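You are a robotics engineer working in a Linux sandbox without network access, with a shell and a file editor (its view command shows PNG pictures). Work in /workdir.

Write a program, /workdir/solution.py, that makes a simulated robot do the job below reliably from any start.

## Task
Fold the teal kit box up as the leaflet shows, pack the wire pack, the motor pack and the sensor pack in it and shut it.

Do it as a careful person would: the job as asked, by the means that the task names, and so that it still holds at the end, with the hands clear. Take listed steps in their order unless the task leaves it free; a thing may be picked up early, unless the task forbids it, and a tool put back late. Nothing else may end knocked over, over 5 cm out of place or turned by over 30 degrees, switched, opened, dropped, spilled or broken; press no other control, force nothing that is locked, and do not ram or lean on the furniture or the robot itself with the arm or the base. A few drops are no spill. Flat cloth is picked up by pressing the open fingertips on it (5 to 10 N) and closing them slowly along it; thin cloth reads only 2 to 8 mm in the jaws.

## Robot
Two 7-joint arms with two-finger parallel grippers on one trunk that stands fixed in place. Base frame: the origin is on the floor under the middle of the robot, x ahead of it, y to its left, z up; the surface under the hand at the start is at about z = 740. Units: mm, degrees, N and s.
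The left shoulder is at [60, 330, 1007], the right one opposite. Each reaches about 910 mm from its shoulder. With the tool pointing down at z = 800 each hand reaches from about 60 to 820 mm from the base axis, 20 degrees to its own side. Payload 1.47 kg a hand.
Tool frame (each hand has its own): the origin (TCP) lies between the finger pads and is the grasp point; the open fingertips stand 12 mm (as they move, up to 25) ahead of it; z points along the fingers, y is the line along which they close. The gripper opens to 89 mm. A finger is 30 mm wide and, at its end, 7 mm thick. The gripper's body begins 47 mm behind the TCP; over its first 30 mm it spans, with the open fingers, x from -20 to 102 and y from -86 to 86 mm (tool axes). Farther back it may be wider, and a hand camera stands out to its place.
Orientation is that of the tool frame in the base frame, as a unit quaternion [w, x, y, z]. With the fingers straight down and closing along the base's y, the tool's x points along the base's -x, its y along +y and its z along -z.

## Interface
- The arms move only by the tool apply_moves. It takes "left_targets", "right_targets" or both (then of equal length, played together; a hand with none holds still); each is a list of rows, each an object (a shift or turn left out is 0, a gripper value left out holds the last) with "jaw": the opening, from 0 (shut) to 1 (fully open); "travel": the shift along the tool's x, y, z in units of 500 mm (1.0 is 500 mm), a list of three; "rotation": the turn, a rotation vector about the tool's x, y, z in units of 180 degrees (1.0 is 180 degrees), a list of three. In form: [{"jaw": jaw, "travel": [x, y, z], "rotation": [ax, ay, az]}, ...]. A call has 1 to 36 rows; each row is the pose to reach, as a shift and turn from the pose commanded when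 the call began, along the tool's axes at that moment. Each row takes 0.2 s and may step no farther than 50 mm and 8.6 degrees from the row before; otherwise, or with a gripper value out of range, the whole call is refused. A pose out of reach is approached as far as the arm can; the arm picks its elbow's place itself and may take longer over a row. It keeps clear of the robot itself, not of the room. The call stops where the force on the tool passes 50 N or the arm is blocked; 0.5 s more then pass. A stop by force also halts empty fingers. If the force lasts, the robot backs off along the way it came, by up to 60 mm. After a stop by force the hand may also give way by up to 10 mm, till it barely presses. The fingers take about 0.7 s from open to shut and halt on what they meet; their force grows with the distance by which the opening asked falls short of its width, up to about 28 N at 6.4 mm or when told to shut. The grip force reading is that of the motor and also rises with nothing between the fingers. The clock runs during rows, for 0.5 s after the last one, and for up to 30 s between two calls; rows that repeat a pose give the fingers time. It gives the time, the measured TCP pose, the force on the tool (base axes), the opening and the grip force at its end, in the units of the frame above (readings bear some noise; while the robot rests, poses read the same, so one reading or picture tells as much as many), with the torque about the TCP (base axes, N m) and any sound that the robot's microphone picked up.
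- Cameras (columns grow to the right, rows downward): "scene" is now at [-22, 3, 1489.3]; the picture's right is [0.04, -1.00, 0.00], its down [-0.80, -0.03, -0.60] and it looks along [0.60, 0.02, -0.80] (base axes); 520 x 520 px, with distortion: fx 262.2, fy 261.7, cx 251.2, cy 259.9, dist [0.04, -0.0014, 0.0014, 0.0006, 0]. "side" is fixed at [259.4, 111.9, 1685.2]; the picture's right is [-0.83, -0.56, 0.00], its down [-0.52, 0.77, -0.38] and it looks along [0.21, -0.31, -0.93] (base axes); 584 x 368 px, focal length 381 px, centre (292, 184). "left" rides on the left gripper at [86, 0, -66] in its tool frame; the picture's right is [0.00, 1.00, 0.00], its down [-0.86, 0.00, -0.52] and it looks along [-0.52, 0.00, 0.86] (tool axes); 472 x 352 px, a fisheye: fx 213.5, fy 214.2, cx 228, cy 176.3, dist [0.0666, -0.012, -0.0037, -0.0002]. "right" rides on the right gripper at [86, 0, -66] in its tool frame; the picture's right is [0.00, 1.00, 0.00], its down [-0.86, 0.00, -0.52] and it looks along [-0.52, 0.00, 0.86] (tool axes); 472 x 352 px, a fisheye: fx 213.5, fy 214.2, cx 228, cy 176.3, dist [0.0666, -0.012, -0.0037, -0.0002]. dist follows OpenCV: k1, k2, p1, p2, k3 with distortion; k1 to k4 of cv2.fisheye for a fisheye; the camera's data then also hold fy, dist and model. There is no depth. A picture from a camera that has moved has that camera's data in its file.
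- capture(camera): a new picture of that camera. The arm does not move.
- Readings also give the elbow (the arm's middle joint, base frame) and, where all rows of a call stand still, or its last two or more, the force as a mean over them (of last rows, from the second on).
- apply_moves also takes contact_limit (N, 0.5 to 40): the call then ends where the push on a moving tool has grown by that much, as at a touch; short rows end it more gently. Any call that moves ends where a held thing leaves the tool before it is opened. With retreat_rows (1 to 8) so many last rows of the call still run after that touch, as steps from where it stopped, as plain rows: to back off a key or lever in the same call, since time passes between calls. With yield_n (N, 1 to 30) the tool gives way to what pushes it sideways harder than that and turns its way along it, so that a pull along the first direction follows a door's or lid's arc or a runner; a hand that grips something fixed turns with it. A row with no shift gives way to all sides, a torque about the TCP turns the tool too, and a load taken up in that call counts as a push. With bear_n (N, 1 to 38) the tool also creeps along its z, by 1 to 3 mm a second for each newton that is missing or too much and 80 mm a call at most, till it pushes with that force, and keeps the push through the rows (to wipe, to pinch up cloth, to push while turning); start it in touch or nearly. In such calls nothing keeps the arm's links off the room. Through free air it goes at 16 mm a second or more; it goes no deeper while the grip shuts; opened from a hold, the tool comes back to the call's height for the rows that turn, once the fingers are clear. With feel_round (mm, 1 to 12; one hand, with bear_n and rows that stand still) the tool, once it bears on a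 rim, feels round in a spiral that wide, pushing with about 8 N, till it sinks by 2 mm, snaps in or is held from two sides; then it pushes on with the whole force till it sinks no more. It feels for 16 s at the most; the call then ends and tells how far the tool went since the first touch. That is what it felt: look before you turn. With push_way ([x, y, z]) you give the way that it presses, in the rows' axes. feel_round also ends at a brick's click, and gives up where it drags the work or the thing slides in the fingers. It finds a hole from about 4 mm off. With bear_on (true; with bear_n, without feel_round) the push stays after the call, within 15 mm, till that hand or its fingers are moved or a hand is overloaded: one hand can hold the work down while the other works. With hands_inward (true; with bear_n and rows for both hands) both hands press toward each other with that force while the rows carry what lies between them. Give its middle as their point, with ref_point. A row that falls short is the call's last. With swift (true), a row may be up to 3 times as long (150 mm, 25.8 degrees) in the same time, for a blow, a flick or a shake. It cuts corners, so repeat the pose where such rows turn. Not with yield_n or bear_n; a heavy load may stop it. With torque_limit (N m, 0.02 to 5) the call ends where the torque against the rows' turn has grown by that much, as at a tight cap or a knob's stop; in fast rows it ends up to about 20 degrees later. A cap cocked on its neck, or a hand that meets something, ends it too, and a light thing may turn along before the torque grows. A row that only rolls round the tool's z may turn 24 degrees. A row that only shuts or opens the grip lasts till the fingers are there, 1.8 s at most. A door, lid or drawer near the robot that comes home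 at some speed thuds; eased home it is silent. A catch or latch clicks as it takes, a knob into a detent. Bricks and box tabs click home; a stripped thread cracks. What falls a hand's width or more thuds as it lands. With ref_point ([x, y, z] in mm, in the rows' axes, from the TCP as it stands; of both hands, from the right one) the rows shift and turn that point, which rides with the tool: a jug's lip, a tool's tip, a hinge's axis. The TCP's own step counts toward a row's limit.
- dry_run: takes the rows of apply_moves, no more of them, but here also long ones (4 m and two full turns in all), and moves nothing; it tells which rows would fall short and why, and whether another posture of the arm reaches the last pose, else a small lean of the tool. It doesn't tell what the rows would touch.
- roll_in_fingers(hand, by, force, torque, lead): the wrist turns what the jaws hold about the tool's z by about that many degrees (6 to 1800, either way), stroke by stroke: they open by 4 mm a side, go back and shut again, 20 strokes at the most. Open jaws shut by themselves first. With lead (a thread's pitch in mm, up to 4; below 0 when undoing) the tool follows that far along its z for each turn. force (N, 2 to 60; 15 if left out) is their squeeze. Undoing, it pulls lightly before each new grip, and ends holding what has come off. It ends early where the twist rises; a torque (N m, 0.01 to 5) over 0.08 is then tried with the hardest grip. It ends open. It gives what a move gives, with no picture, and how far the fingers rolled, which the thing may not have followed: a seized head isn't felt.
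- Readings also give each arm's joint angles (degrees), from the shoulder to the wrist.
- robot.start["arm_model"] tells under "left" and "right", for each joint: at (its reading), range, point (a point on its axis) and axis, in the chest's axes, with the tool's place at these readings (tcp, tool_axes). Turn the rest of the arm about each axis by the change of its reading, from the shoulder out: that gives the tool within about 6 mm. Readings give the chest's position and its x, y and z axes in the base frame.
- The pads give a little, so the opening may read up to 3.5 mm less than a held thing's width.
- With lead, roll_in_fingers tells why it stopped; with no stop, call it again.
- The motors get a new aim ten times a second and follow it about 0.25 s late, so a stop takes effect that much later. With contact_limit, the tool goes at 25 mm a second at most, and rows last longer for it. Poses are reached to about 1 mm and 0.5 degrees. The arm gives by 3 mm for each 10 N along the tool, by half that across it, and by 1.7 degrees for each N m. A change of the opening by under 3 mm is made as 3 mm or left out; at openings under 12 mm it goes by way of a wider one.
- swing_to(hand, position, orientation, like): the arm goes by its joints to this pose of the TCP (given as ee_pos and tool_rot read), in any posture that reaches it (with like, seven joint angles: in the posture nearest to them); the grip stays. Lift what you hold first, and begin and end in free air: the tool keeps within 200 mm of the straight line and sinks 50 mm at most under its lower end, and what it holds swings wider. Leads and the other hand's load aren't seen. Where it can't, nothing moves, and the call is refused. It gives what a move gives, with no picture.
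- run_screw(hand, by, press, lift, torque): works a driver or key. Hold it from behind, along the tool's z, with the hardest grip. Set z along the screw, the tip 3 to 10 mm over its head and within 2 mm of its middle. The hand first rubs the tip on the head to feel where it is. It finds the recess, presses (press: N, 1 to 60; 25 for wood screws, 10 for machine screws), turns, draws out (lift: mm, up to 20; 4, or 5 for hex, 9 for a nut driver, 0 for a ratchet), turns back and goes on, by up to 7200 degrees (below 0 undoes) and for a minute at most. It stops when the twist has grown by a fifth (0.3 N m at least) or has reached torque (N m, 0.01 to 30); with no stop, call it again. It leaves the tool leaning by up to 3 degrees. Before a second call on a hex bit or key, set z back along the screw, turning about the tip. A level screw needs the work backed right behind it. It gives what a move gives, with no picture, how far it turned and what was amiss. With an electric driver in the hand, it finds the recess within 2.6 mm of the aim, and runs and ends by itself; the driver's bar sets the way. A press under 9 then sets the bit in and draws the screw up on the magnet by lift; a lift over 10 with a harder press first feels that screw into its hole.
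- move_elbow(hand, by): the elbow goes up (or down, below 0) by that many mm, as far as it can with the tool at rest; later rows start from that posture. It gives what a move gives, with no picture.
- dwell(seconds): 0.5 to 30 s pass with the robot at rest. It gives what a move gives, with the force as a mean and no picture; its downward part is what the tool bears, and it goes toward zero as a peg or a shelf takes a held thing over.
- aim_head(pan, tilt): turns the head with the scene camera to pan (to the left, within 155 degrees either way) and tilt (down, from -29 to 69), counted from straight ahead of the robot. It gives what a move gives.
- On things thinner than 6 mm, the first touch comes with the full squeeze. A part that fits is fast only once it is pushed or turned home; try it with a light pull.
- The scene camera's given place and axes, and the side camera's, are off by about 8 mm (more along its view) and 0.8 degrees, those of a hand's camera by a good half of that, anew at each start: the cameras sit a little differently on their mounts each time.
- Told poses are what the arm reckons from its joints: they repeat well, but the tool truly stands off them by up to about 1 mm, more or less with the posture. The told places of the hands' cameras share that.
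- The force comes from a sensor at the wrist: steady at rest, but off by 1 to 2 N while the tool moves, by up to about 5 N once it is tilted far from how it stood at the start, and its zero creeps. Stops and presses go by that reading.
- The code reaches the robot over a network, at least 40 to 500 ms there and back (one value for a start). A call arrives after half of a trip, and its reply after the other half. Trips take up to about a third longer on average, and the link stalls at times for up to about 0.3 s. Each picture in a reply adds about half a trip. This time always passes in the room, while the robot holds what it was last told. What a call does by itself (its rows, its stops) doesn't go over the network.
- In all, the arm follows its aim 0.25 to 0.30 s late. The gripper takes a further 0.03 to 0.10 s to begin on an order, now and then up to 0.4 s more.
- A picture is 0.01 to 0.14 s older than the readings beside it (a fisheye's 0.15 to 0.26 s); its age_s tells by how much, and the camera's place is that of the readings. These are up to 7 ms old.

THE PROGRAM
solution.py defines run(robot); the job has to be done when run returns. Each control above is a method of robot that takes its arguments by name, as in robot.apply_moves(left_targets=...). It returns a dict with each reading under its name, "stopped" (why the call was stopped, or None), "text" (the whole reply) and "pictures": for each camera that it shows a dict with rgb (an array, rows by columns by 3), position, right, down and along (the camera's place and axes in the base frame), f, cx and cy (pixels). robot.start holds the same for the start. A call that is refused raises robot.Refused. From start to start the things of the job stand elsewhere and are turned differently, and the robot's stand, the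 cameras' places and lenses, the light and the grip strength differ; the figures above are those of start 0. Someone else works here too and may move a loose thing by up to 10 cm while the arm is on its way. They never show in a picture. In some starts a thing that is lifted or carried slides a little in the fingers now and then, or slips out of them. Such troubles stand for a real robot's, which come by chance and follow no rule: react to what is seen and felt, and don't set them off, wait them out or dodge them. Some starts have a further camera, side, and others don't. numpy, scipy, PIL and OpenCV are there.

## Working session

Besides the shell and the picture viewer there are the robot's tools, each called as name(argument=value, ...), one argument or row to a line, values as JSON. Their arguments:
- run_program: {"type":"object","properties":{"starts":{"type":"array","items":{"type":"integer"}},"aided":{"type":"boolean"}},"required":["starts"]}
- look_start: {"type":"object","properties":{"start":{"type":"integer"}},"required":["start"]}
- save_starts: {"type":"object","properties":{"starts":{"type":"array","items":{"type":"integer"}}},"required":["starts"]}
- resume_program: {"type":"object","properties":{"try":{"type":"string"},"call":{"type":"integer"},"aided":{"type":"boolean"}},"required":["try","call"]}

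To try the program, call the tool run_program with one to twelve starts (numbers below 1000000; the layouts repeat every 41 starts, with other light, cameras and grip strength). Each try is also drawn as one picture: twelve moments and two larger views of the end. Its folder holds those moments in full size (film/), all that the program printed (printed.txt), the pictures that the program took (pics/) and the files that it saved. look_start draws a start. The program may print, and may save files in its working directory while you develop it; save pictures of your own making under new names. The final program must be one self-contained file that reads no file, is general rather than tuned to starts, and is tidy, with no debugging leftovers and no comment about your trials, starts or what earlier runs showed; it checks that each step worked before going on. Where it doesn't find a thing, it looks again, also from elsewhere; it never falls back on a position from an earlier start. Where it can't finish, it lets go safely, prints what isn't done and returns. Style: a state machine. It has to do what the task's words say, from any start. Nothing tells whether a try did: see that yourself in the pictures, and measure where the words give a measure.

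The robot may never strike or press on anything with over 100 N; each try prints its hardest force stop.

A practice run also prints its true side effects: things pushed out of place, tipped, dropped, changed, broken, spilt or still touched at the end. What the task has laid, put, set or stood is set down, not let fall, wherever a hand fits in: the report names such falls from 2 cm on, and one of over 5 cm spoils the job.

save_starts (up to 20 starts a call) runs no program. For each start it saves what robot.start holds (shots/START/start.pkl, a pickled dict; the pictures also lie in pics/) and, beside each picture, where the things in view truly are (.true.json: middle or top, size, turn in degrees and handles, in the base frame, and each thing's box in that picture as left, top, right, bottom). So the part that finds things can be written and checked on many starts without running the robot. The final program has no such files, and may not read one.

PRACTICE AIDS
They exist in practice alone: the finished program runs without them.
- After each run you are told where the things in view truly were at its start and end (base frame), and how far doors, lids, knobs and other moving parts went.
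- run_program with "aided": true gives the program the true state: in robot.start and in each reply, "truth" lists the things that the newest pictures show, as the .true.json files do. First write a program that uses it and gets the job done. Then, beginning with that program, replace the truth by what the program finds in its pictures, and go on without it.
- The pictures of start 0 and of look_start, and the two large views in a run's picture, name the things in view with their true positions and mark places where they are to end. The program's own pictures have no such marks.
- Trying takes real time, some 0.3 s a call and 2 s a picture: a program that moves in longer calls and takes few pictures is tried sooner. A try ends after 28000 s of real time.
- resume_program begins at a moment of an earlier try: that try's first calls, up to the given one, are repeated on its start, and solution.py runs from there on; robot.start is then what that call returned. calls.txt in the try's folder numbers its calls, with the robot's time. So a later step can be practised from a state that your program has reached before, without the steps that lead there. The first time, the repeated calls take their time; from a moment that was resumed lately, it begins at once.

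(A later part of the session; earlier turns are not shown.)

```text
truly, parts that move: ceiling light key slides from 0 (shut) to 2 (open) mm: -0 at the start, -0 to -0 on the way, -0 at the end; teal kit box left side turns from 90 (shut) to 0 (open) degrees: -0 at the start, -0 to 0.1 on the way, 0.1 at the end; teal kit box left back ear turns from 90 (shut) to 0 (open) degrees: 0 at the start, 0 to 0.1 on the way, 0.1 at the end; teal kit box back wall turns from 90 (shut) to 0 (open) degrees: -0 at the start, -0 to 0.1 on the way, 0 at the end; teal kit box left front ear turns from 90 (shut) to 0 (open) degrees: -0 at the start, -0 to -0 on the way, 0 at the end; teal kit box left lid wing turns from 90 (shut) to 0 (open) degrees: 0 at the start, 0 to 0 on the way, -0 at the end; teal kit box front wall turns from 90 (shut) to 0 (open) degrees: -0 at the start, -0 to -0 on the way, 0 at the end; teal kit box lid turns from 90 (shut) to 0 (open) degrees: -0 at the start, -0 to -0 on the way, -0 at the end
Setback in fold_sides: a hand can't get to its place
Setback in fold_sides: a hand can't get to its place
Setback in fold_sides: a hand can't get to its place
Setback in fold_sides: a hand can't get to its place
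Setback in fold_sides: a hand can't get to its place
Setback in fold_sides: a hand can't get to its place
Setback in fold_sides: a hand can't get to its place
Setback in fold_sides: a hand can't get to its place
Setback in fold_sides: a hand can't get to its place
Not done: fold up the sides, turn in the ears, crease the front, set the sides upright, lock the front wall, put the packs in, fold the lid's wings, fold the lid's flap, raise the back wall, shut the lid, see that it stays shut.

start 9: the program ran to its end; ended at 1019 s after 505 calls; force stops 0; side effects: none; picture: runs/046_start9/film.png
truly, at the start (base frame, mm): teal kit box middle [404.0, -177.0, 741.0], turned 178.0 degrees; wire pack middle [427.0, 98.0, 749.0], turned -90.0 degrees; teal kit box inside top [404.0, -178.0, 743.0], turned 178.0 degrees; motor pack middle [547.0, 46.0, 751.0], turned -15.0 degrees; sensor pack middle [503.0, 175.0, 749.0], turned -49.0 degrees; teal kit box left side middle [516.0, -181.0, 741.0], turned to -0.0 degrees (shut 90.0, open 0.0); teal kit box back wall middle [400.0, -274.0, 741.0], turned to -0.0 degrees (shut 90.0, open 0.0); teal kit box left back ear middle [512.0, -278.0, 741.0], turned to 0.0 degrees (shut 90.0, open 0.0); teal kit box front wall middle [408.0, -79.0, 741.0], turned to -0.0 degrees (shut 90.0, open 0.0); teal kit box left front ear middle [520.0, -84.0, 741.0], turned to -0.0 degrees (shut 90.0, open 0.0); teal kit box wall top middle [410.0, -51.0, 741.0], turned to -0.0 degrees (shut 90.0, open 0.0); teal kit box right side middle [292.0, -172.0, 741.0], turned to -0.0 degrees (shut 90.0, open 0.0); teal kit box lid middle [396.0, -366.0, 741.0], turned to -0.0 degrees (shut 90.0, open 0.0); teal kit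 box left lid wing middle [497.0, -373.0, 741.0], turned to 0.0 degrees (shut 90.0, open 0.0); teal kit box right back ear middle [288.0, -268.0, 741.0], turned to 0.0 degrees (shut 90.0, open 0.0); teal kit box inner wall middle [411.0, -22.0, 741.0], turned to -0.0 degrees (shut 90.0, open 0.0)
truly, at the end (base frame, mm): teal kit box middle [451.0, -3.0, 741.0], turned 179.0 degrees; wire pack middle [404.0, -5.0, 752.0], turned 90.0 degrees; teal kit box inside top [451.0, -5.0, 743.0], turned 179.0 degrees; motor pack middle [449.0, -4.0, 754.0], turned -91.0 degrees; sensor pack middle [498.0, -4.0, 752.0], turned -90.0 degrees; teal kit box wall top middle [452.0, 66.0, 792.0], turned to 94.5 degrees (shut 90.0, open 0.0); teal kit box front wall middle [452.0, 69.0, 767.0], turned to 89.5 degrees (shut 90.0, open 0.0); teal kit box inner wall middle [452.0, 62.0, 767.0], turned to 84.7 degrees (shut 90.0, open 0.0); teal kit box lid flap middle [452.0, 57.0, 767.0], turned to 85.5 degrees (shut 90.0, open 0.0); teal kit box lid middle [451.0, -10.0, 790.0], turned to 94.2 degrees (shut 90.0, open 0.0); teal kit box left front ear middle [510.0, 65.0, 767.0], turned to 89.6 degrees (shut 90.0, open 0.0); teal kit box right front ear middle [395.0, 66.0, 767.0], turned to 89.6 degrees (shut 90.0, open 0.0); teal kit box left lid wing middle [533.0, -9.0, 771.0], turned to 89.7 degrees (shut 90.0, open 0.0); teal kit box right lid wing middle [369.0, -6.0, 771.0], turned to 88.1 degrees (shut 90.0, open 0.0); teal kit box left side middle [538.0, -4.0, 767.0], turned to 89.7 degrees (shut 90.0, open 0.0); teal kit box right side middle [365.0, -2.0, 767.0], turned to 89.7 degrees (shut 90.0, open 0.0)
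truly, parts that move: teal kit box left side turns from 90 (shut) to 0 (open) degrees: -0 at the start, -0 to 150.3 on the way, 89.7 at the end; teal kit box back wall turns from 90 (shut) to 0 (open) degrees: -0 at the start, -0.3 to 90.5 on the way, 87.6 at the end; teal kit box left back ear turns from 90 (shut) to 0 (open) degrees: 0 at the start, -42.5 to 145.8 on the way, 89.5 at the end; teal kit box front wall turns from 90 (shut) to 0 (open) degrees: -0 at the start, -0.1 to 90.9 on the way, 89.5 at the end; teal kit box left front ear turns from 90 (shut) to 0 (open) degrees: -0 at the start, -42.6 to 144.9 on the way, 89.6 at the end; teal kit box wall top turns from 90 (shut) to 0 (open) degrees: -0 at the start, -0 to 142 on the way, 94.5 at the end; teal kit box right side turns from 90 (shut) to 0 (open) degrees: -0 at the start, -0 to 146.6 on the way, 89.7 at the end; teal kit box lid turns from 90 (shut) to 0 (open) degrees: -0 at the start, -0.2 to 94.2 on the way, 94.2 at the end
The box is folded, packed and shut.

start 21: the program ran to its end; ended at 1786 s after 736 calls; force stops 1, the hardest at 50 N; side effects: none; picture: runs/046_start21/film.png
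truly, at the start (base frame, mm): teal kit box middle [377.0, -262.0, 741.0], turned -157.0 degrees; wire pack middle [336.0, 66.0, 749.0], turned -146.0 degrees; teal kit box inside top [378.0, -264.0, 743.0], turned -157.0 degrees; motor pack middle [455.0, 6.0, 751.0], turned 161.0 degrees; sensor pack middle [631.0, 22.0, 749.0], turned -63.0 degrees; teal kit box back wall middle [415.0, -352.0, 741.0], turned to -0.0 degrees (shut 90.0, open 0.0); teal kit box left back ear middle [518.0, -308.0, 741.0], turned to 0.0 degrees (shut 90.0, open 0.0); teal kit box lid middle [450.0, -437.0, 741.0], turned to -0.0 degrees (shut 90.0, open 0.0); teal kit box right back ear middle [311.0, -394.0, 741.0], turned to 0.0 degrees (shut 90.0, open 0.0); teal kit box left side middle [481.0, -219.0, 741.0], turned to -0.0 degrees (shut 90.0, open 0.0); teal kit box left front ear middle [443.0, -129.0, 741.0], turned to -0.0 degrees (shut 90.0, open 0.0); teal kit box left lid wing middle [545.0, -401.0, 741.0], turned to 0.0 degrees (shut 90.0, open 0.0); teal kit box right side middle [274.0, -305.0, 741.0], turned to -0.0 degrees (shut 90.0, open 0.0); ceiling light key middle [789.0, -50.0, 1100.0], slid to -0.0 (shut 0.0, open 2.0); teal kit box right lid wing middle [358.0, -478.0, 741.0], turned to 0.0 degrees (shut 90.0, open 0.0); box leaflet middle [692.0, -347.0, 873.0], turned -90.0 degrees
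truly, at the end (base frame, mm): teal kit box middle [439.0, 43.0, 742.0], turned -168.0 degrees; wire pack middle [393.0, 29.0, 752.0], turned -77.0 degrees; teal kit box inside top [439.0, 41.0, 743.0], turned -168.0 degrees; motor pack middle [436.0, 41.0, 754.0], turned -77.0 degrees; sensor pack middle [489.0, 53.0, 752.0], turned -77.0 degrees; teal kit box lid flap middle [427.0, 99.0, 812.0], turned to 90.5 degrees (shut 90.0, open 0.0); teal kit box wall top middle [424.0, 110.0, 792.0], turned to 95.1 degrees (shut 90.0, open 0.0); teal kit box lid middle [441.0, 31.0, 812.0], turned to 76.6 degrees (shut 90.0, open 0.0); teal kit box front wall middle [424.0, 113.0, 767.0], turned to 89.4 degrees (shut 90.0, open 0.0); teal kit box inner wall middle [425.0, 106.0, 767.0], turned to 84.1 degrees (shut 90.0, open 0.0); teal kit box right front ear middle [368.0, 98.0, 767.0], turned to 89.6 degrees (shut 90.0, open 0.0); teal kit box right lid wing middle [359.0, 23.0, 795.0], turned to 89.6 degrees (shut 90.0, open 0.0); teal kit box left front ear middle [481.0, 121.0, 767.0], turned to 89.6 degrees (shut 90.0, open 0.0); teal kit box left lid wing middle [520.0, 56.0, 795.0], turned to 89.0 degrees (shut 90.0, open 0.0); teal kit box right side middle [354.0, 25.0, 767.0], turned to 89.8 degrees (shut 90.0, open 0.0); teal kit box left side middle [523.0, 60.0, 767.0], turned to 89.8 degrees (shut 90.0, open 0.0)
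truly, parts that move: teal kit box back wall turns from 90 (shut) to 0 (open) degrees: -0 at the start, -0.4 to 90.5 on the way, 85.8 at the end; teal kit box left back ear turns from 90 (shut) to 0 (open) degrees: 0 at the start, -69 to 145.8 on the way, 89.3 at the end; teal kit box lid turns from 90 (shut) to 0 (open) degrees: -0 at the start, -0.2 to 76.8 on the way, 76.6 at the end; teal kit box right back ear turns from 90 (shut) to 0 (open) degrees: 0 at the start, -27.9 to 146.1 on the way, 89.3 at the end; teal kit box left side turns from 90 (shut) to 0 (open) degrees: -0 at the start, -0 to 157.9 on the way, 89.8 at the end; teal kit box left front ear turns from 90 (shut) to 0 (open) degrees: -0 at the start, -69 to 147.9 on the way, 89.6 at the end; teal kit box left lid wing turns from 90 (shut) to 0 (open) degrees: 0 at the start, 0 to 151.9 on the way, 89 at the end; teal kit box right side turns from 90 (shut) to 0 (open) degrees: -0 at the start, -0 to 146.3 on the way, 89.8 at the end
Setback in fold_sides: stopped in row 16 (right hand): the force on the tool passed its limit at 50 N (the readings are from after the stop); the commanded pose is now the measured one
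Not done: raise the back wall, shut the lid, see that it stays shut.

start 18: the program ran to its end; ended at 1071 s after 553 calls; force stops 0; side effects: none; picture: runs/046_start18/film.png
truly, at the start (base frame, mm): teal kit box middle [406.0, -130.0, 741.0], turned 163.0 degrees; wire pack middle [555.0, 229.0, 749.0], turned 140.0 degrees; teal kit box inside top [405.0, -131.0, 743.0], turned 163.0 degrees; motor pack middle [439.0, 119.0, 751.0], turned 158.0 degrees; sensor pack middle [578.0, 129.0, 749.0], turned -179.0 degrees; teal kit box back wall middle [377.0, -223.0, 741.0], turned to -0.0 degrees (shut 90.0, open 0.0); teal kit box left side middle [513.0, -162.0, 741.0], turned to -0.0 degrees (shut 90.0, open 0.0); teal kit box left back ear middle [485.0, -255.0, 741.0], turned to 0.0 degrees (shut 90.0, open 0.0); teal kit box front wall middle [434.0, -36.0, 741.0], turned to -0.0 degrees (shut 90.0, open 0.0); teal kit box right side middle [298.0, -97.0, 741.0], turned to -0.0 degrees (shut 90.0, open 0.0); teal kit box left front ear middle [541.0, -69.0, 741.0], turned to -0.0 degrees (shut 90.0, open 0.0); teal kit box lid middle [351.0, -311.0, 741.0], turned to -0.0 degrees (shut 90.0, open 0.0); teal kit box right back ear middle [270.0, -190.0, 741.0], turned to 0.0 degrees (shut 90.0, open 0.0); box leaflet middle [689.0, -190.0, 873.0], turned -87.0 degrees; teal kit box wall top middle [443.0, -9.0, 741.0], turned to -0.0 degrees (shut 90.0, open 0.0); teal kit box left lid wing middle [447.0, -343.0, 741.0], turned to 0.0 degrees (shut 90.0, open 0.0)
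truly, at the end (base frame, mm): teal kit box middle [411.0, -1.0, 741.0], turned -180.0 degrees; wire pack middle [363.0, 0.0, 752.0], turned 91.0 degrees; teal kit box inside top [411.0, -3.0, 743.0], turned -180.0 degrees; motor pack middle [406.0, 1.0, 754.0], turned -89.0 degrees; sensor pack middle [458.0, 0.0, 752.0], turned -90.0 degrees; teal kit box wall top middle [410.0, 67.0, 792.0], turned to 94.9 degrees (shut 90.0, open 0.0); teal kit box front wall middle [410.0, 71.0, 767.0], turned to 89.5 degrees (shut 90.0, open 0.0); teal kit box inner wall middle [410.0, 64.0, 767.0], turned to 84.3 degrees (shut 90.0, open 0.0); teal kit box lid middle [411.0, -8.0, 789.0], turned to 95.1 degrees (shut 90.0, open 0.0); teal kit box lid flap middle [410.0, 59.0, 765.0], turned to 84.5 degrees (shut 90.0, open 0.0); teal kit box left front ear middle [468.0, 68.0, 767.0], turned to 89.6 degrees (shut 90.0, open 0.0); teal kit box left lid wing middle [492.0, -6.0, 770.0], turned to 92.8 degrees (shut 90.0, open 0.0); teal kit box right lid wing middle [328.0, -6.0, 770.0], turned to 89.0 degrees (shut 90.0, open 0.0); teal kit box right side middle [324.0, -2.0, 767.0], turned to 89.8 degrees (shut 90.0, open 0.0); teal kit box left side middle [497.0, -1.0, 767.0], turned to 89.8 degrees (shut 90.0, open 0.0); teal kit box back wall middle [411.0, -74.0, 767.0], turned to 87.7 degrees (shut 90.0, open 0.0)
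truly, parts that move: teal kit box back wall turns from 90 (shut) to 0 (open) degrees: -0 at the start, -0.7 to 90.5 on the way, 87.7 at the end; teal kit box left side turns from 90 (shut) to 0 (open) degrees: -0 at the start, -0 to 150 on the way, 89.8 at the end; teal kit box left back ear turns from 90 (shut) to 0 (open) degrees: 0 at the start, -41.4 to 150.7 on the way, 89.5 at the end; teal kit box front wall turns from 90 (shut) to 0 (open) degrees: -0 at the start, -0.1 to 91 on the way, 89.5 at the end; teal kit box right side turns from 90 (shut) to 0 (open) degrees: -0 at the start, -0 to 148.4 on the way, 89.8 at the end; teal kit box left front ear turns from 90 (shut) to 0 (open) degrees: -0 at the start, -41.5 to 145.3 on the way, 89.6 at the end; teal kit box lid turns from 90 (shut) to 0 (open) degrees: -0 at the start, -0.3 to 95.1 on the way, 95.1 at the end; teal kit box right back ear turns from 90 (shut) to 0 (open) degrees: 0 at the start, -35.3 to 146.2 on the way, 89.5 at the end
Setback in lock_front: the inner wall is stuck on the ears
The box is folded, packed and shut.

start 20: the program ran to its end; ended at 1122 s after 524 calls; force stops 1, the hardest at 50 N; side effects: none; picture: runs/046_start20/film.png
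truly, at the start (base frame, mm): teal kit box middle [487.0, -168.0, 741.0], turned -170.0 degrees; wire pack middle [357.0, 103.0, 749.0], turned 66.0 degrees; teal kit box inside top [487.0, -170.0, 743.0], turned -170.0 degrees; motor pack middle [658.0, 188.0, 751.0], turned 51.0 degrees; sensor pack middle [564.0, 83.0, 749.0], turned -42.0 degrees; box leaflet middle [742.0, -213.0, 873.0], turned -89.0 degrees; teal kit box left back ear middle [614.0, -244.0, 741.0], turned to 0.0 degrees (shut 90.0, open 0.0); teal kit box left lid wing middle [620.0, -340.0, 741.0], turned to 0.0 degrees (shut 90.0, open 0.0); teal kit box back wall middle [504.0, -264.0, 741.0], turned to -0.0 degrees (shut 90.0, open 0.0); teal kit box left side middle [598.0, -149.0, 741.0], turned to -0.0 degrees (shut 90.0, open 0.0); teal kit box lid middle [520.0, -354.0, 741.0], turned to -0.0 degrees (shut 90.0, open 0.0); teal kit box lid flap middle [535.0, -440.0, 741.0], turned to 0.0 degrees (shut 90.0, open 0.0); teal kit box left front ear middle [581.0, -53.0, 741.0], turned to -0.0 degrees (shut 90.0, open 0.0); teal kit box right back ear middle [394.0, -283.0, 741.0], turned to 0.0 degrees (shut 90.0, open 0.0); teal kit box right lid wing middle [421.0, -375.0, 741.0], turned to 0.0 degrees (shut 90.0, open 0.0); teal kit box front wall middle [470.0, -72.0, 741.0], turned to -0.0 degrees (shut 90.0, open 0.0)
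truly, at the end (base frame, mm): teal kit box middle [487.0, -6.0, 742.0], turned 179.0 degrees; wire pack middle [439.0, -8.0, 752.0], turned 90.0 degrees; teal kit box inside top [487.0, -8.0, 743.0], turned 179.0 degrees; motor pack middle [484.0, -6.0, 754.0], turned 90.0 degrees; sensor pack middle [535.0, -7.0, 752.0], turned -90.0 degrees; teal kit box wall top middle [488.0, 62.0, 792.0], turned to 94.9 degrees (shut 90.0, open 0.0); teal kit box front wall middle [488.0, 65.0, 767.0], turned to 89.5 degrees (shut 90.0, open 0.0); teal kit box inner wall middle [488.0, 58.0, 767.0], turned to 84.2 degrees (shut 90.0, open 0.0); teal kit box lid middle [487.0, -13.0, 789.0], turned to 95.1 degrees (shut 90.0, open 0.0); teal kit box lid flap middle [488.0, 54.0, 765.0], turned to 84.5 degrees (shut 90.0, open 0.0); teal kit box left front ear middle [545.0, 61.0, 767.0], turned to 89.6 degrees (shut 90.0, open 0.0); teal kit box right front ear middle [431.0, 63.0, 767.0], turned to 89.6 degrees (shut 90.0, open 0.0); teal kit box left lid wing middle [569.0, -12.0, 770.0], turned to 89.8 degrees (shut 90.0, open 0.0); teal kit box right lid wing middle [405.0, -11.0, 770.0], turned to 88.9 degrees (shut 90.0, open 0.0); teal kit box left side middle [574.0, -7.0, 767.0], turned to 89.8 degrees (shut 90.0, open 0.0); teal kit box right side middle [401.0, -6.0, 767.0], turned to 89.8 degrees (shut 90.0, open 0.0)
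truly, parts that move: teal kit box left back ear turns from 90 (shut) to 0 (open) degrees: 0 at the start, -58.6 to 145.7 on the way, 89.5 at the end; teal kit box left lid wing turns from 90 (shut) to 0 (open) degrees: 0 at the start, 0 to 152.5 on the way, 89.8 at the end; teal kit box back wall turns from 90 (shut) to 0 (open) degrees: -0 at the start, -1 to 90.5 on the way, 87.7 at the end; teal kit box left side turns from 90 (shut) to 0 (open) degrees: -0 at the start, -0 to 154.8 on the way, 89.8 at the end; teal kit box lid turns from 90 (shut) to 0 (open) degrees: -0 at the start, -0.2 to 95.1 on the way, 95.1 at the end; teal kit box lid flap turns from 90 (shut) to 0 (open) degrees: 0 at the start, 0 to 109.7 on the way, 84.5 at the end; teal kit box left front ear turns from 90 (shut) to 0 (open) degrees: -0 at the start, -58.7 to 146.4 on the way, 89.6 at the end; teal kit box right back ear turns from 90 (shut) to 0 (open) degrees: 0 at the start, -28.2 to 146.9 on the way, 89.5 at the end
Setback in fold_sides: stopped in row 3 (right hand): the force on the tool passed its limit at 50 N (the readings are from after the stop); the commanded pose is now the measured one
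Setback in fold_sides: the finger missed the edge
The box is folded, packed and shut.

start 23: the program ran to its end; ended at 1009 s after 513 calls; force stops 0; side effects: none; picture: runs/046_start23/film.png
truly, at the start (base frame, mm): teal kit box middle [457.0, -245.0, 741.0], turned -178.0 degrees; wire pack middle [650.0, 82.0, 749.0], turned -64.0 degrees; teal kit box inside top [457.0, -246.0, 743.0], turned -178.0 degrees; motor pack middle [400.0, 55.0, 751.0], turned 17.0 degrees; sensor pack middle [496.0, 21.0, 749.0], turned 11.0 degrees; teal kit box right side middle [345.0, -248.0, 741.0], turned to -0.0 degrees (shut 90.0, open 0.0); teal kit box front wall middle [454.0, -147.0, 741.0], turned to -0.0 degrees (shut 90.0, open 0.0); teal kit box right front ear middle [342.0, -150.0, 741.0], turned to -0.0 degrees (shut 90.0, open 0.0); teal kit box wall top middle [454.0, -118.0, 741.0], turned to -0.0 degrees (shut 90.0, open 0.0); teal kit box back wall middle [460.0, -342.0, 741.0], turned to -0.0 degrees (shut 90.0, open 0.0); teal kit box right back ear middle [348.0, -344.0, 741.0], turned to 0.0 degrees (shut 90.0, open 0.0); teal kit box inner wall middle [453.0, -90.0, 741.0], turned to -0.0 degrees (shut 90.0, open 0.0); teal kit box left side middle [569.0, -242.0, 741.0], turned to -0.0 degrees (shut 90.0, open 0.0); teal kit box left front ear middle [566.0, -144.0, 741.0], turned to -0.0 degrees (shut 90.0, open 0.0); teal kit box left back ear middle [572.0, -338.0, 741.0], turned to 0.0 degrees (shut 90.0, open 0.0); teal kit box lid middle [462.0, -434.0, 741.0], turned to -0.0 degrees (shut 90.0, open 0.0)
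truly, at the end (base frame, mm): teal kit box middle [462.0, -4.0, 741.0], turned -180.0 degrees; wire pack middle [417.0, -4.0, 752.0], turned -90.0 degrees; teal kit box inside top [462.0, -5.0, 743.0], turned -180.0 degrees; motor pack middle [463.0, -5.0, 754.0], turned -90.0 degrees; sensor pack middle [512.0, -4.0, 752.0], turned 90.0 degrees; teal kit box wall top middle [462.0, 65.0, 792.0], turned to 94.8 degrees (shut 90.0, open 0.0); teal kit box front wall middle [462.0, 68.0, 767.0], turned to 89.5 degrees (shut 90.0, open 0.0); teal kit box inner wall middle [462.0, 61.0, 767.0], turned to 84.4 degrees (shut 90.0, open 0.0); teal kit box lid flap middle [462.0, 57.0, 765.0], turned to 84.7 degrees (shut 90.0, open 0.0); teal kit box lid middle [462.0, -11.0, 789.0], turned to 94.9 degrees (shut 90.0, open 0.0); teal kit box right front ear middle [404.0, 65.0, 767.0], turned to 89.6 degrees (shut 90.0, open 0.0); teal kit box left front ear middle [519.0, 65.0, 767.0], turned to 89.6 degrees (shut 90.0, open 0.0); teal kit box right lid wing middle [379.0, -9.0, 770.0], turned to 88.4 degrees (shut 90.0, open 0.0); teal kit box left lid wing middle [545.0, -8.0, 770.0], turned to 88.0 degrees (shut 90.0, open 0.0); teal kit box right side middle [375.0, -4.0, 767.0], turned to 89.8 degrees (shut 90.0, open 0.0); teal kit box left side middle [548.0, -3.0, 767.0], turned to 89.8 degrees (shut 90.0, open 0.0)
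truly, parts that move: teal kit box right side turns from 90 (shut) to 0 (open) degrees: -0 at the start, -0 to 146.8 on the way, 89.8 at the end; teal kit box front wall turns from 90 (shut) to 0 (open) degrees: -0 at the start, -0.1 to 90.7 on the way, 89.5 at the end; teal kit box right front ear turns from 90 (shut) to 0 (open) degrees: -0 at the start, -27.9 to 143.7 on the way, 89.6 at the end; teal kit box wall top turns from 90 (shut) to 0 (open) degrees: -0 at the start, -0 to 144.3 on the way, 94.8 at the end; teal kit box back wall turns from 90 (shut) to 0 (open) degrees: -0 at the start, -0.3 to 90.5 on the way, 87.7 at the end; teal kit box right back ear turns from 90 (shut) to 0 (open) degrees: 0 at the start, -27.9 to 145.2 on the way, 89.5 at the end; teal kit box inner wall turns from 90 (shut) to 0 (open) degrees: -0 at the start, -1.1 to 109 on the way, 84.4 at the end; teal kit box left side turns from 90 (shut) to 0 (open) degrees: -0 at the start, -0 to 148.4 on the way, 89.8 at the end
Setback in fold_sides: the grip on the sensor pack failed
The box is folded, packed and shut.

start 24: the program ran to its end; ended at 1081 s after 521 calls; force stops 0; side effects: none; picture: runs/046_start24/film.png
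truly, at the start (base frame, mm): teal kit box middle [358.0, -147.0, 741.0], turned 178.0 degrees; wire pack middle [267.0, 131.0, 749.0], turned -101.0 degrees; teal kit box inside top [358.0, -148.0, 743.0], turned 178.0 degrees; motor pack middle [566.0, 86.0, 751.0], turned -135.0 degrees; sensor pack middle [373.0, 119.0, 749.0], turned -177.0 degrees; box leaflet middle [631.0, -194.0, 873.0], turned -94.0 degrees; teal kit box left side middle [470.0, -151.0, 741.0], turned to -0.0 degrees (shut 90.0, open 0.0); teal kit box left back ear middle [466.0, -248.0, 741.0], turned to 0.0 degrees (shut 90.0, open 0.0); teal kit box back wall middle [354.0, -244.0, 741.0], turned to -0.0 degrees (shut 90.0, open 0.0); ceiling light key middle [739.0, 100.0, 1100.0], slid to -0.0 (shut 0.0, open 2.0); teal kit box left front ear middle [474.0, -54.0, 741.0], turned to -0.0 degrees (shut 90.0, open 0.0); teal kit box left lid wing middle [451.0, -343.0, 741.0], turned to 0.0 degrees (shut 90.0, open 0.0); teal kit box front wall middle [362.0, -49.0, 741.0], turned to -0.0 degrees (shut 90.0, open 0.0); teal kit box lid middle [350.0, -336.0, 741.0], turned to -0.0 degrees (shut 90.0, open 0.0); teal kit box inner wall middle [365.0, 8.0, 741.0], turned to -0.0 degrees (shut 90.0, open 0.0); teal kit box wall top middle [364.0, -21.0, 741.0], turned to -0.0 degrees (shut 90.0, open 0.0)
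truly, at the end (base frame, mm): teal kit box middle [397.0, -97.0, 741.0], turned 180.0 degrees; wire pack middle [351.0, -98.0, 752.0], turned -90.0 degrees; teal kit box inside top [397.0, -99.0, 743.0], turned 180.0 degrees; motor pack middle [397.0, -97.0, 754.0], turned 90.0 degrees; sensor pack middle [447.0, -96.0, 752.0], turned -90.0 degrees; teal kit box wall top middle [398.0, -28.0, 792.0], turned to 94.9 degrees (shut 90.0, open 0.0); teal kit box front wall middle [398.0, -25.0, 767.0], turned to 89.5 degrees (shut 90.0, open 0.0); teal kit box inner wall middle [398.0, -32.0, 767.0], turned to 84.3 degrees (shut 90.0, open 0.0); teal kit box lid flap middle [398.0, -37.0, 765.0], turned to 84.5 degrees (shut 90.0, open 0.0); teal kit box lid middle [397.0, -104.0, 789.0], turned to 95.1 degrees (shut 90.0, open 0.0); teal kit box left front ear middle [455.0, -29.0, 767.0], turned to 89.6 degrees (shut 90.0, open 0.0); teal kit box right front ear middle [340.0, -28.0, 767.0], turned to 89.6 degrees (shut 90.0, open 0.0); teal kit box left lid wing middle [480.0, -102.0, 770.0], turned to 88.2 degrees (shut 90.0, open 0.0); teal kit box right lid wing middle [315.0, -101.0, 770.0], turned to 88.0 degrees (shut 90.0, open 0.0); teal kit box left side middle [484.0, -97.0, 767.0], turned to 89.8 degrees (shut 90.0, open 0.0); teal kit box right side middle [311.0, -96.0, 767.0], turned to 89.8 degrees (shut 90.0, open 0.0)
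truly, parts that move: teal kit box left side turns from 90 (shut) to 0 (open) degrees: -0 at the start, -0 to 149.2 on the way, 89.8 at the end; teal kit box left back ear turns from 90 (shut) to 0 (open) degrees: 0 at the start, -38.1 to 151.2 on the way, 89.5 at the end; teal kit box back wall turns from 90 (shut) to 0 (open) degrees: -0 at the start, -3.7 to 90.5 on the way, 87.7 at the end; ceiling light key slides from 0 (shut) to 2 (open) mm: -0 at the start, -0 to -0 on the way, -0 at the end; teal kit box left front ear turns from 90 (shut) to 0 (open) degrees: -0 at the start, -38.2 to 151.5 on the way, 89.6 at the end; teal kit box left lid wing turns from 90 (shut) to 0 (open) degrees: 0 at the start, 0 to 150.2 on the way, 88.2 at the end; teal kit box front wall turns from 90 (shut) to 0 (open) degrees: -0 at the start, -0.1 to 90.5 on the way, 89.5 at the end; teal kit box lid turns from 90 (shut) to 0 (open) degrees: -0 at the start, -0.2 to 95.1 on the way, 95.1 at the end
Setback in pack: a finger landed on the sensor pack
The box is folded, packed and shut.

start 25: the program ran to its end; ended at 1036 s after 476 calls; force stops 0; side effects: none; picture: runs/046_start25/film.png
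truly, at the start (base frame, mm): teal kit box middle [394.0, -64.0, 741.0], turned 165.0 degrees; wire pack middle [370.0, 211.0, 749.0], turned -67.0 degrees; teal kit box inside top [393.0, -66.0, 743.0], turned 165.0 degrees; motor pack middle [546.0, 156.0, 751.0], turned -9.0 degrees; sensor pack middle [483.0, 241.0, 749.0], turned -142.0 degrees; teal kit box left back ear middle [478.0, -186.0, 741.0], turned to 0.0 degrees (shut 90.0, open 0.0); teal kit box back wall middle [369.0, -158.0, 741.0], turned to -0.0 degrees (shut 90.0, open 0.0); teal kit box left side middle [502.0, -93.0, 741.0], turned to -0.0 degrees (shut 90.0, open 0.0); teal kit box left lid wing middle [443.0, -276.0, 741.0], turned to 0.0 degrees (shut 90.0, open 0.0); box leaflet middle [689.0, -175.0, 873.0], turned -90.0 degrees; teal kit box lid middle [346.0, -247.0, 741.0], turned to -0.0 degrees (shut 90.0, open 0.0); teal kit box left front ear middle [527.0, 2.0, 741.0], turned to -0.0 degrees (shut 90.0, open 0.0); teal kit box front wall middle [419.0, 30.0, 741.0], turned to -0.0 degrees (shut 90.0, open 0.0); teal kit box right back ear middle [261.0, -129.0, 741.0], turned to 0.0 degrees (shut 90.0, open 0.0); teal kit box right side middle [285.0, -36.0, 741.0], turned to -0.0 degrees (shut 90.0, open 0.0); teal kit box wall top middle [426.0, 58.0, 741.0], turned to -0.0 degrees (shut 90.0, open 0.0)
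truly, at the end (base frame, mm): teal kit box middle [423.0, -12.0, 741.0], turned 180.0 degrees; wire pack middle [377.0, -12.0, 752.0], turned -90.0 degrees; teal kit box inside top [423.0, -14.0, 743.0], turned 180.0 degrees; motor pack middle [423.0, -11.0, 754.0], turned 89.0 degrees; sensor pack middle [475.0, -12.0, 752.0], turned -90.0 degrees; teal kit box wall top middle [423.0, 56.0, 792.0], turned to 91.7 degrees (shut 90.0, open 0.0); teal kit box front wall middle [423.0, 59.0, 767.0], turned to 89.4 degrees (shut 90.0, open 0.0); teal kit box inner wall middle [423.0, 52.0, 767.0], turned to 87.5 degrees (shut 90.0, open 0.0); teal kit box lid middle [423.0, -19.0, 789.0], turned to 94.9 degrees (shut 90.0, open 0.0); teal kit box lid flap middle [423.0, 48.0, 765.0], turned to 84.8 degrees (shut 90.0, open 0.0); teal kit box left front ear middle [481.0, 56.0, 767.0], turned to 89.6 degrees (shut 90.0, open 0.0); teal kit box right front ear middle [366.0, 56.0, 767.0], turned to 89.6 degrees (shut 90.0, open 0.0); teal kit box left lid wing middle [506.0, -17.0, 770.0], turned to 88.9 degrees (shut 90.0, open 0.0); teal kit box right lid wing middle [341.0, -17.0, 770.0], turned to 89.9 degrees (shut 90.0, open 0.0); teal kit box left side middle [510.0, -13.0, 767.0], turned to 89.7 degrees (shut 90.0, open 0.0); teal kit box right side middle [337.0, -12.0, 767.0], turned to 89.7 degrees (shut 90.0, open 0.0)
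truly, parts that move: teal kit box left back ear turns from 90 (shut) to 0 (open) degrees: 0 at the start, -35.9 to 145.3 on the way, 89.5 at the end; teal kit box back wall turns from 90 (shut) to 0 (open) degrees: -0 at the start, -0.2 to 90.5 on the way, 87.8 at the end; teal kit box left side turns from 90 (shut) to 0 (open) degrees: -0 at the start, -0 to 148.7 on the way, 89.7 at the end; teal kit box left lid wing turns from 90 (shut) to 0 (open) degrees: 0 at the start, 0 to 150.9 on the way, 88.9 at the end; teal kit box lid turns from 90 (shut) to 0 (open) degrees: -0 at the start, -0.1 to 94.9 on the way, 94.9 at the end; teal kit box left front ear turns from 90 (shut) to 0 (open) degrees: -0 at the start, -36 to 145.7 on the way, 89.6 at the end; teal kit box front wall turns from 90 (shut) to 0 (open) degrees: -0 at the start, -0.1 to 90.5 on the way, 89.4 at the end; teal kit box right back ear turns from 90 (shut) to 0 (open) degrees: 0 at the start, -31 to 144.3 on the way, 89.5 at the end
The box is folded, packed and shut.

start 26: the program ran to its end; ended at 1189 s after 522 calls; force stops 0; side effects: none; picture: runs/046_start26/film.png
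truly, at the start (base frame, mm): teal kit box middle [341.0, -135.0, 741.0], turned 178.0 degrees; wire pack middle [515.0, 127.0, 749.0], turned 64.0 degrees; teal kit box inside top [341.0, -137.0, 743.0], turned 178.0 degrees; motor pack middle [434.0, 109.0, 751.0], turned -75.0 degrees; sensor pack middle [334.0, 155.0, 749.0], turned -85.0 degrees; box leaflet middle [639.0, -260.0, 873.0], turned -90.0 degrees; teal kit box left back ear middle [450.0, -235.0, 741.0], turned to 0.0 degrees (shut 90.0, open 0.0); teal kit box left lid wing middle [436.0, -330.0, 741.0], turned to 0.0 degrees (shut 90.0, open 0.0); teal kit box left side middle [453.0, -138.0, 741.0], turned to -0.0 degrees (shut 90.0, open 0.0); teal kit box inner wall middle [346.0, 20.0, 741.0], turned to -0.0 degrees (shut 90.0, open 0.0); ceiling light key middle [739.0, 50.0, 1100.0], slid to -0.0 (shut 0.0, open 2.0); teal kit box back wall middle [338.0, -232.0, 741.0], turned to -0.0 degrees (shut 90.0, open 0.0); teal kit box wall top middle [345.0, -9.0, 741.0], turned to -0.0 degrees (shut 90.0, open 0.0); teal kit box left front ear middle [456.0, -41.0, 741.0], turned to -0.0 degrees (shut 90.0, open 0.0); teal kit box lid middle [335.0, -324.0, 741.0], turned to -0.0 degrees (shut 90.0, open 0.0); teal kit box front wall middle [344.0, -38.0, 741.0], turned to -0.0 degrees (shut 90.0, open 0.0)
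truly, at the end (base frame, mm): teal kit box middle [403.0, -88.0, 741.0], turned 179.0 degrees; wire pack middle [358.0, -86.0, 752.0], turned 88.0 degrees; teal kit box inside top [403.0, -90.0, 743.0], turned 179.0 degrees; motor pack middle [406.0, -87.0, 754.0], turned -91.0 degrees; sensor pack middle [456.0, -89.0, 752.0], turned -92.0 degrees; teal kit box wall top middle [405.0, -20.0, 793.0], turned to 86.0 degrees (shut 90.0, open 0.0); teal kit box front wall middle [405.0, -16.0, 767.0], turned to 89.5 degrees (shut 90.0, open 0.0); teal kit box inner wall middle [405.0, -24.0, 768.0], turned to 93.2 degrees (shut 90.0, open 0.0); teal kit box lid flap middle [405.0, -28.0, 766.0], turned to 85.1 degrees (shut 90.0, open 0.0); teal kit box lid middle [403.0, -95.0, 790.0], turned to 94.5 degrees (shut 90.0, open 0.0); teal kit box left front ear middle [462.0, -21.0, 767.0], turned to 89.6 degrees (shut 90.0, open 0.0); teal kit box right front ear middle [348.0, -18.0, 767.0], turned to 89.6 degrees (shut 90.0, open 0.0); teal kit box left lid wing middle [485.0, -95.0, 771.0], turned to 89.0 degrees (shut 90.0, open 0.0); teal kit box right lid wing middle [321.0, -91.0, 771.0], turned to 89.4 degrees (shut 90.0, open 0.0); teal kit box left side middle [490.0, -91.0, 767.0], turned to 89.6 degrees (shut 90.0, open 0.0); teal kit box right side middle [317.0, -86.0, 767.0], turned to 89.6 degrees (shut 90.0, open 0.0)
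truly, parts that move: teal kit box left back ear turns from 90 (shut) to 0 (open) degrees: 0 at the start, -54.6 to 145.4 on the way, 89.6 at the end; teal kit box left lid wing turns from 90 (shut) to 0 (open) degrees: 0 at the start, 0 to 149.9 on the way, 89 at the end; teal kit box left side turns from 90 (shut) to 0 (open) degrees: -0 at the start, -0 to 153.5 on the way, 89.6 at the end; teal kit box inner wall turns from 90 (shut) to 0 (open) degrees: -0 at the start, -0 to 109.9 on the way, 93.2 at the end; ceiling light key slides from 0 (shut) to 2 (open) mm: -0 at the start, -0 to -0 on the way, -0 at the end; teal kit box back wall turns from 90 (shut) to 0 (open) degrees: -0 at the start, -0.3 to 90.5 on the way, 87.7 at the end; teal kit box wall top turns from 90 (shut) to 0 (open) degrees: -0 at the start, -0 to 141.1 on the way, 86 at the end; teal kit box left front ear turns from 90 (shut) to 0 (open) degrees: -0 at the start, -54.6 to 144.9 on the way, 89.6 at the end
The box is folded, packed and shut.

start 28: the program ran to its end; ended at 804 s after 380 calls; force stops 0; side effects: none; picture: runs/046_start28/film.png
truly, at the start (base frame, mm): teal kit box middle [416.0, -70.0, 741.0], turned 161.0 degrees; wire pack middle [620.0, 204.0, 749.0], turned -146.0 degrees; teal kit box inside top [415.0, -72.0, 743.0], turned 161.0 degrees; motor pack middle [394.0, 189.0, 751.0], turned -105.0 degrees; sensor pack middle [523.0, 220.0, 749.0], turned 54.0 degrees; box leaflet middle [688.0, -81.0, 873.0], turned -93.0 degrees; teal kit box left side middle [521.0, -107.0, 741.0], turned to -0.0 degrees (shut 90.0, open 0.0); teal kit box left back ear middle [489.0, -199.0, 741.0], turned to 0.0 degrees (shut 90.0, open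 0.0); teal kit box left front ear middle [553.0, -15.0, 741.0], turned to -0.0 degrees (shut 90.0, open 0.0); teal kit box back wall middle [383.0, -162.0, 741.0], turned to -0.0 degrees (shut 90.0, open 0.0); teal kit box front wall middle [448.0, 22.0, 741.0], turned to -0.0 degrees (shut 90.0, open 0.0); teal kit box wall top middle [457.0, 49.0, 741.0], turned to -0.0 degrees (shut 90.0, open 0.0); teal kit box inner wall middle [467.0, 76.0, 741.0], turned to -0.0 degrees (shut 90.0, open 0.0); teal kit box left lid wing middle [448.0, -285.0, 741.0], turned to 0.0 degrees (shut 90.0, open 0.0); teal kit box right side middle [310.0, -33.0, 741.0], turned to -0.0 degrees (shut 90.0, open 0.0); teal kit box lid middle [353.0, -249.0, 741.0], turned to -0.0 degrees (shut 90.0, open 0.0)
truly, at the end (base frame, mm): teal kit box middle [404.0, -72.0, 741.0], turned 180.0 degrees; wire pack middle [620.0, 204.0, 749.0], turned -146.0 degrees; teal kit box inside top [404.0, -73.0, 743.0], turned 180.0 degrees; motor pack middle [394.0, 189.0, 751.0], turned -105.0 degrees; sensor pack middle [524.0, 241.0, 749.0], turned 90.0 degrees; teal kit box left front ear middle [462.0, -4.0, 767.0], turned to 89.6 degrees (shut 90.0, open 0.0); teal kit box wall top middle [404.0, -3.0, 793.0], turned to 82.8 degrees (shut 90.0, open 0.0); teal kit box front wall middle [404.0, 0.0, 767.0], turned to 89.5 degrees (shut 90.0, open 0.0); teal kit box inner wall middle [404.0, -7.0, 768.0], turned to 96.3 degrees (shut 90.0, open 0.0); teal kit box right front ear middle [347.0, -3.0, 767.0], turned to 89.6 degrees (shut 90.0, open 0.0); ceiling light key middle [789.0, 150.0, 1100.0], slid to -0.0 (shut 0.0, open 2.0); teal kit box lid flap middle [402.0, -348.0, 742.0], turned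 to 0.1 degrees (shut 90.0, open 0.0); teal kit box left side middle [490.0, -72.0, 767.0], turned to 89.9 degrees (shut 90.0, open 0.0); box leaflet middle [688.0, -81.0, 873.0], turned -93.0 degrees; folded club t-shirt middle [371.0, -812.0, 771.0], turned -89.0 degrees; folded club t-shirt middle [374.0, -808.0, 750.0], turned -91.0 degrees
truly, parts that move: teal kit box left side turns from 90 (shut) to 0 (open) degrees: -0 at the start, -0 to 148 on the way, 89.9 at the end; teal kit box left back ear turns from 90 (shut) to 0 (open) degrees: 0 at the start, -33.2 to 146.1 on the way, 82.2 at the end; teal kit box left front ear turns from 90 (shut) to 0 (open) degrees: -0 at the start, -33.3 to 145 on the way, 89.6 at the end; teal kit box back wall turns from 90 (shut) to 0 (open) degrees: -0 at the start, -0.4 to 0.3 on the way, 0.1 at the end; teal kit box front wall turns from 90 (shut) to 0 (open) degrees: -0 at the start, -0.1 to 90.5 on the way, 89.5 at the end; teal kit box wall top turns from 90 (shut) to 0 (open) degrees: -0 at the start, -0 to 143.7 on the way, 82.8 at the end; teal kit box inner wall turns from 90 (shut) to 0 (open) degrees: -0 at the start, -1.5 to 110.4 on the way, 96.3 at the end; teal kit box left lid wing turns from 90 (shut) to 0 (open) degrees: 0 at the start, 0 to 0.1 on the way, 0.1 at the end
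Not done: put the packs in, fold the lid's wings, fold the lid's flap, raise the back wall, shut the lid, see that it stays shut.
```

```bash
cd /workdir && wc -l src/*.py && ./L2 046 5 21 28 | cut -c1-220 | head -150
```

```text
   127 src/a_base.py
   129 src/b_model.py
   278 src/c_sight.py
   134 src/d_room.py
   306 src/e_arms.py
   692 src/f_job.py
    12 src/t1.py
    23 src/t10.py
    15 src/t11.py
    19 src/t12.py
    10 src/t13.py
     9 src/t2.py
    16 src/t3.py
    16 src/t4.py
    10 src/t5.py
    26 src/t6.py
    10 src/t7.py
     7 src/t8.py
    18 src/t9.py
    48 src/t_sight.py
   120 src/z_debug.py
  2025 total
== 046_start21:  survey#0 librate#6 z741.0 err(0.2 -0.6 0.3)  d_sides#33
  !#39 stopped in row 16 (right): force on tool passed its limit at 50 N ; 
  SETBACK #39 stopped in row 16 (right hand): the force on the tool passed its limit at 50 N (the readings are
 recover#39 d_sides#50 [FS=78 FBE=-13 FFE=-14] [FS=95 FBE=-38 FFE=-39] pick:wR pick:mR slide (413 -106 -2) [NS=86 NFE=-14] rn_ears#182 [NS=84 FS=89] [NS=84 FS=87] l_front#231 [WT=84] e_sides#260 [NS=87 FS=94] k_front#278
  glance #394 err(-2.9 0.5 0.8) ag0.96
 [NWG=79] [NWG=80]
  glance #448 err(-2.7 0.2 0.8) ag0.94
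 [NWG=85] [FWG=92] ld_flap#492 [FLAP=64] ise_lid#523
  !#533 right row 16: arm would meet other arm; short by 7 mm and 3 degrees)
  look #543 (416 2 2) err(0.3 -0.5 1.0) ag0.78 BW=21/29.5 LID=12/0.1
 hut_lid#543 check#580
  look #584 (416 12 3) err(0.4 -0.5 1.0) ag0.81 FLAP=95/90.5
 ise_lid#584 hut_lid#584 check#598
  look #602 (419 15 5) err(0.4 0.4 1.6) ag0.80 
 ise_lid#602 hut_lid#602 check#617 [BW=86 LID=76 FLAP=94] ise_lid#621 hut_lid#621 check#635
  look #639 (426 20 7) err(0.1 0.5 0.8) ag0.82 FLAP=98/90.5
 ise_lid#639 hut_lid#639 check#654 [BW=87 LID=76 FLAP=94] ise_lid#658 hut_lid#658 check#672
  look #676 (432 21 9) err(0.0 -0.2 0.3) ag0.85 FLAP=95/90.5
 ise_lid#676 hut_lid#676 check#691 [BW=87 LID=75 FLAP=94] ise_lid#695 hut_lid#695 check#713
  look #717 (436 41 12) err(0.2 -0.5 0.9) ag0.85 FLAP=98/90.5
 ise_lid#717 hut_lid#717 check#732
  look #736 (439 42 12) err(0.1 -0.6 0.6) ag0.85 FLAP=95/90.5
END 1785s cpu 40s FW=89.4 WT=95.1 IW=84.1 BW=85.8 LID=76.6 FLAP=90.5 NS=89.8 NWG=89.6 NBE=89.3 NFE=89.6 FS=89.8 FWG=89 FBE=89.3 FFE=89.6
== 046_start28:  survey#0 librate#6 z739.8 err(-0.4 1.4 -0.0)  d_sides#33 [NS=88 NFE=-13] slide (405 -70 0) [FS=89 FBE=-16 FFE=-16] rn_ears#111 [NS=84 FS=85] [NS=86 FS=85] l_front#160 [WT=82] e_sides#189 [NS=89 FS=90] k_
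END 804s cpu 16s FW=89.5 WT=82.8 IW=96.3 BW=0.1 LID=-0.2 FLAP=0.1 NS=90.2 NWG=0.1 NBE=82 NFE=89.6 FS=89.9 FWG=0.1 FBE=82.2 FFE=89.6
== 046_start5:  survey#0 librate#6 z739.5 err(0.4 0.2 -0.0)  d_sides#32 [NS=88 NBE=-15 NFE=-15] pick:mR
  !#70 right row 2: arm would meet other arm; short by 12 mm and 1 degrees)
  SETBACK #78 a hand can't get to its place
 recover#78 d_sides#88 pick:mR
  SETBACK #103 a hand can't get to its place
 recover#103 d_sides#113 pick:mR
  SETBACK #128 a hand can't get to its place
 recover#128 d_sides#138 pick:mR
  SETBACK #153 a hand can't get to its place
 recover#153 d_sides#163 pick:mR
  SETBACK #178 a hand can't get to its place
 recover#178 d_sides#188 pick:mR
  SETBACK #203 a hand can't get to its place
 recover#203 d_sides#213 pick:mR
  SETBACK #228 a hand can't get to its place
 recover#228 d_sides#238 pick:mR
  SETBACK #253 a hand can't get to its place
 recover#253 d_sides#263 pick:mR
  SETBACK #278 a hand can't get to its place
 recover#278
END 488s cpu 15s NS=87.8 NBE=-14.9 NFE=-15.1 FS=0.1 FBE=0.1
```

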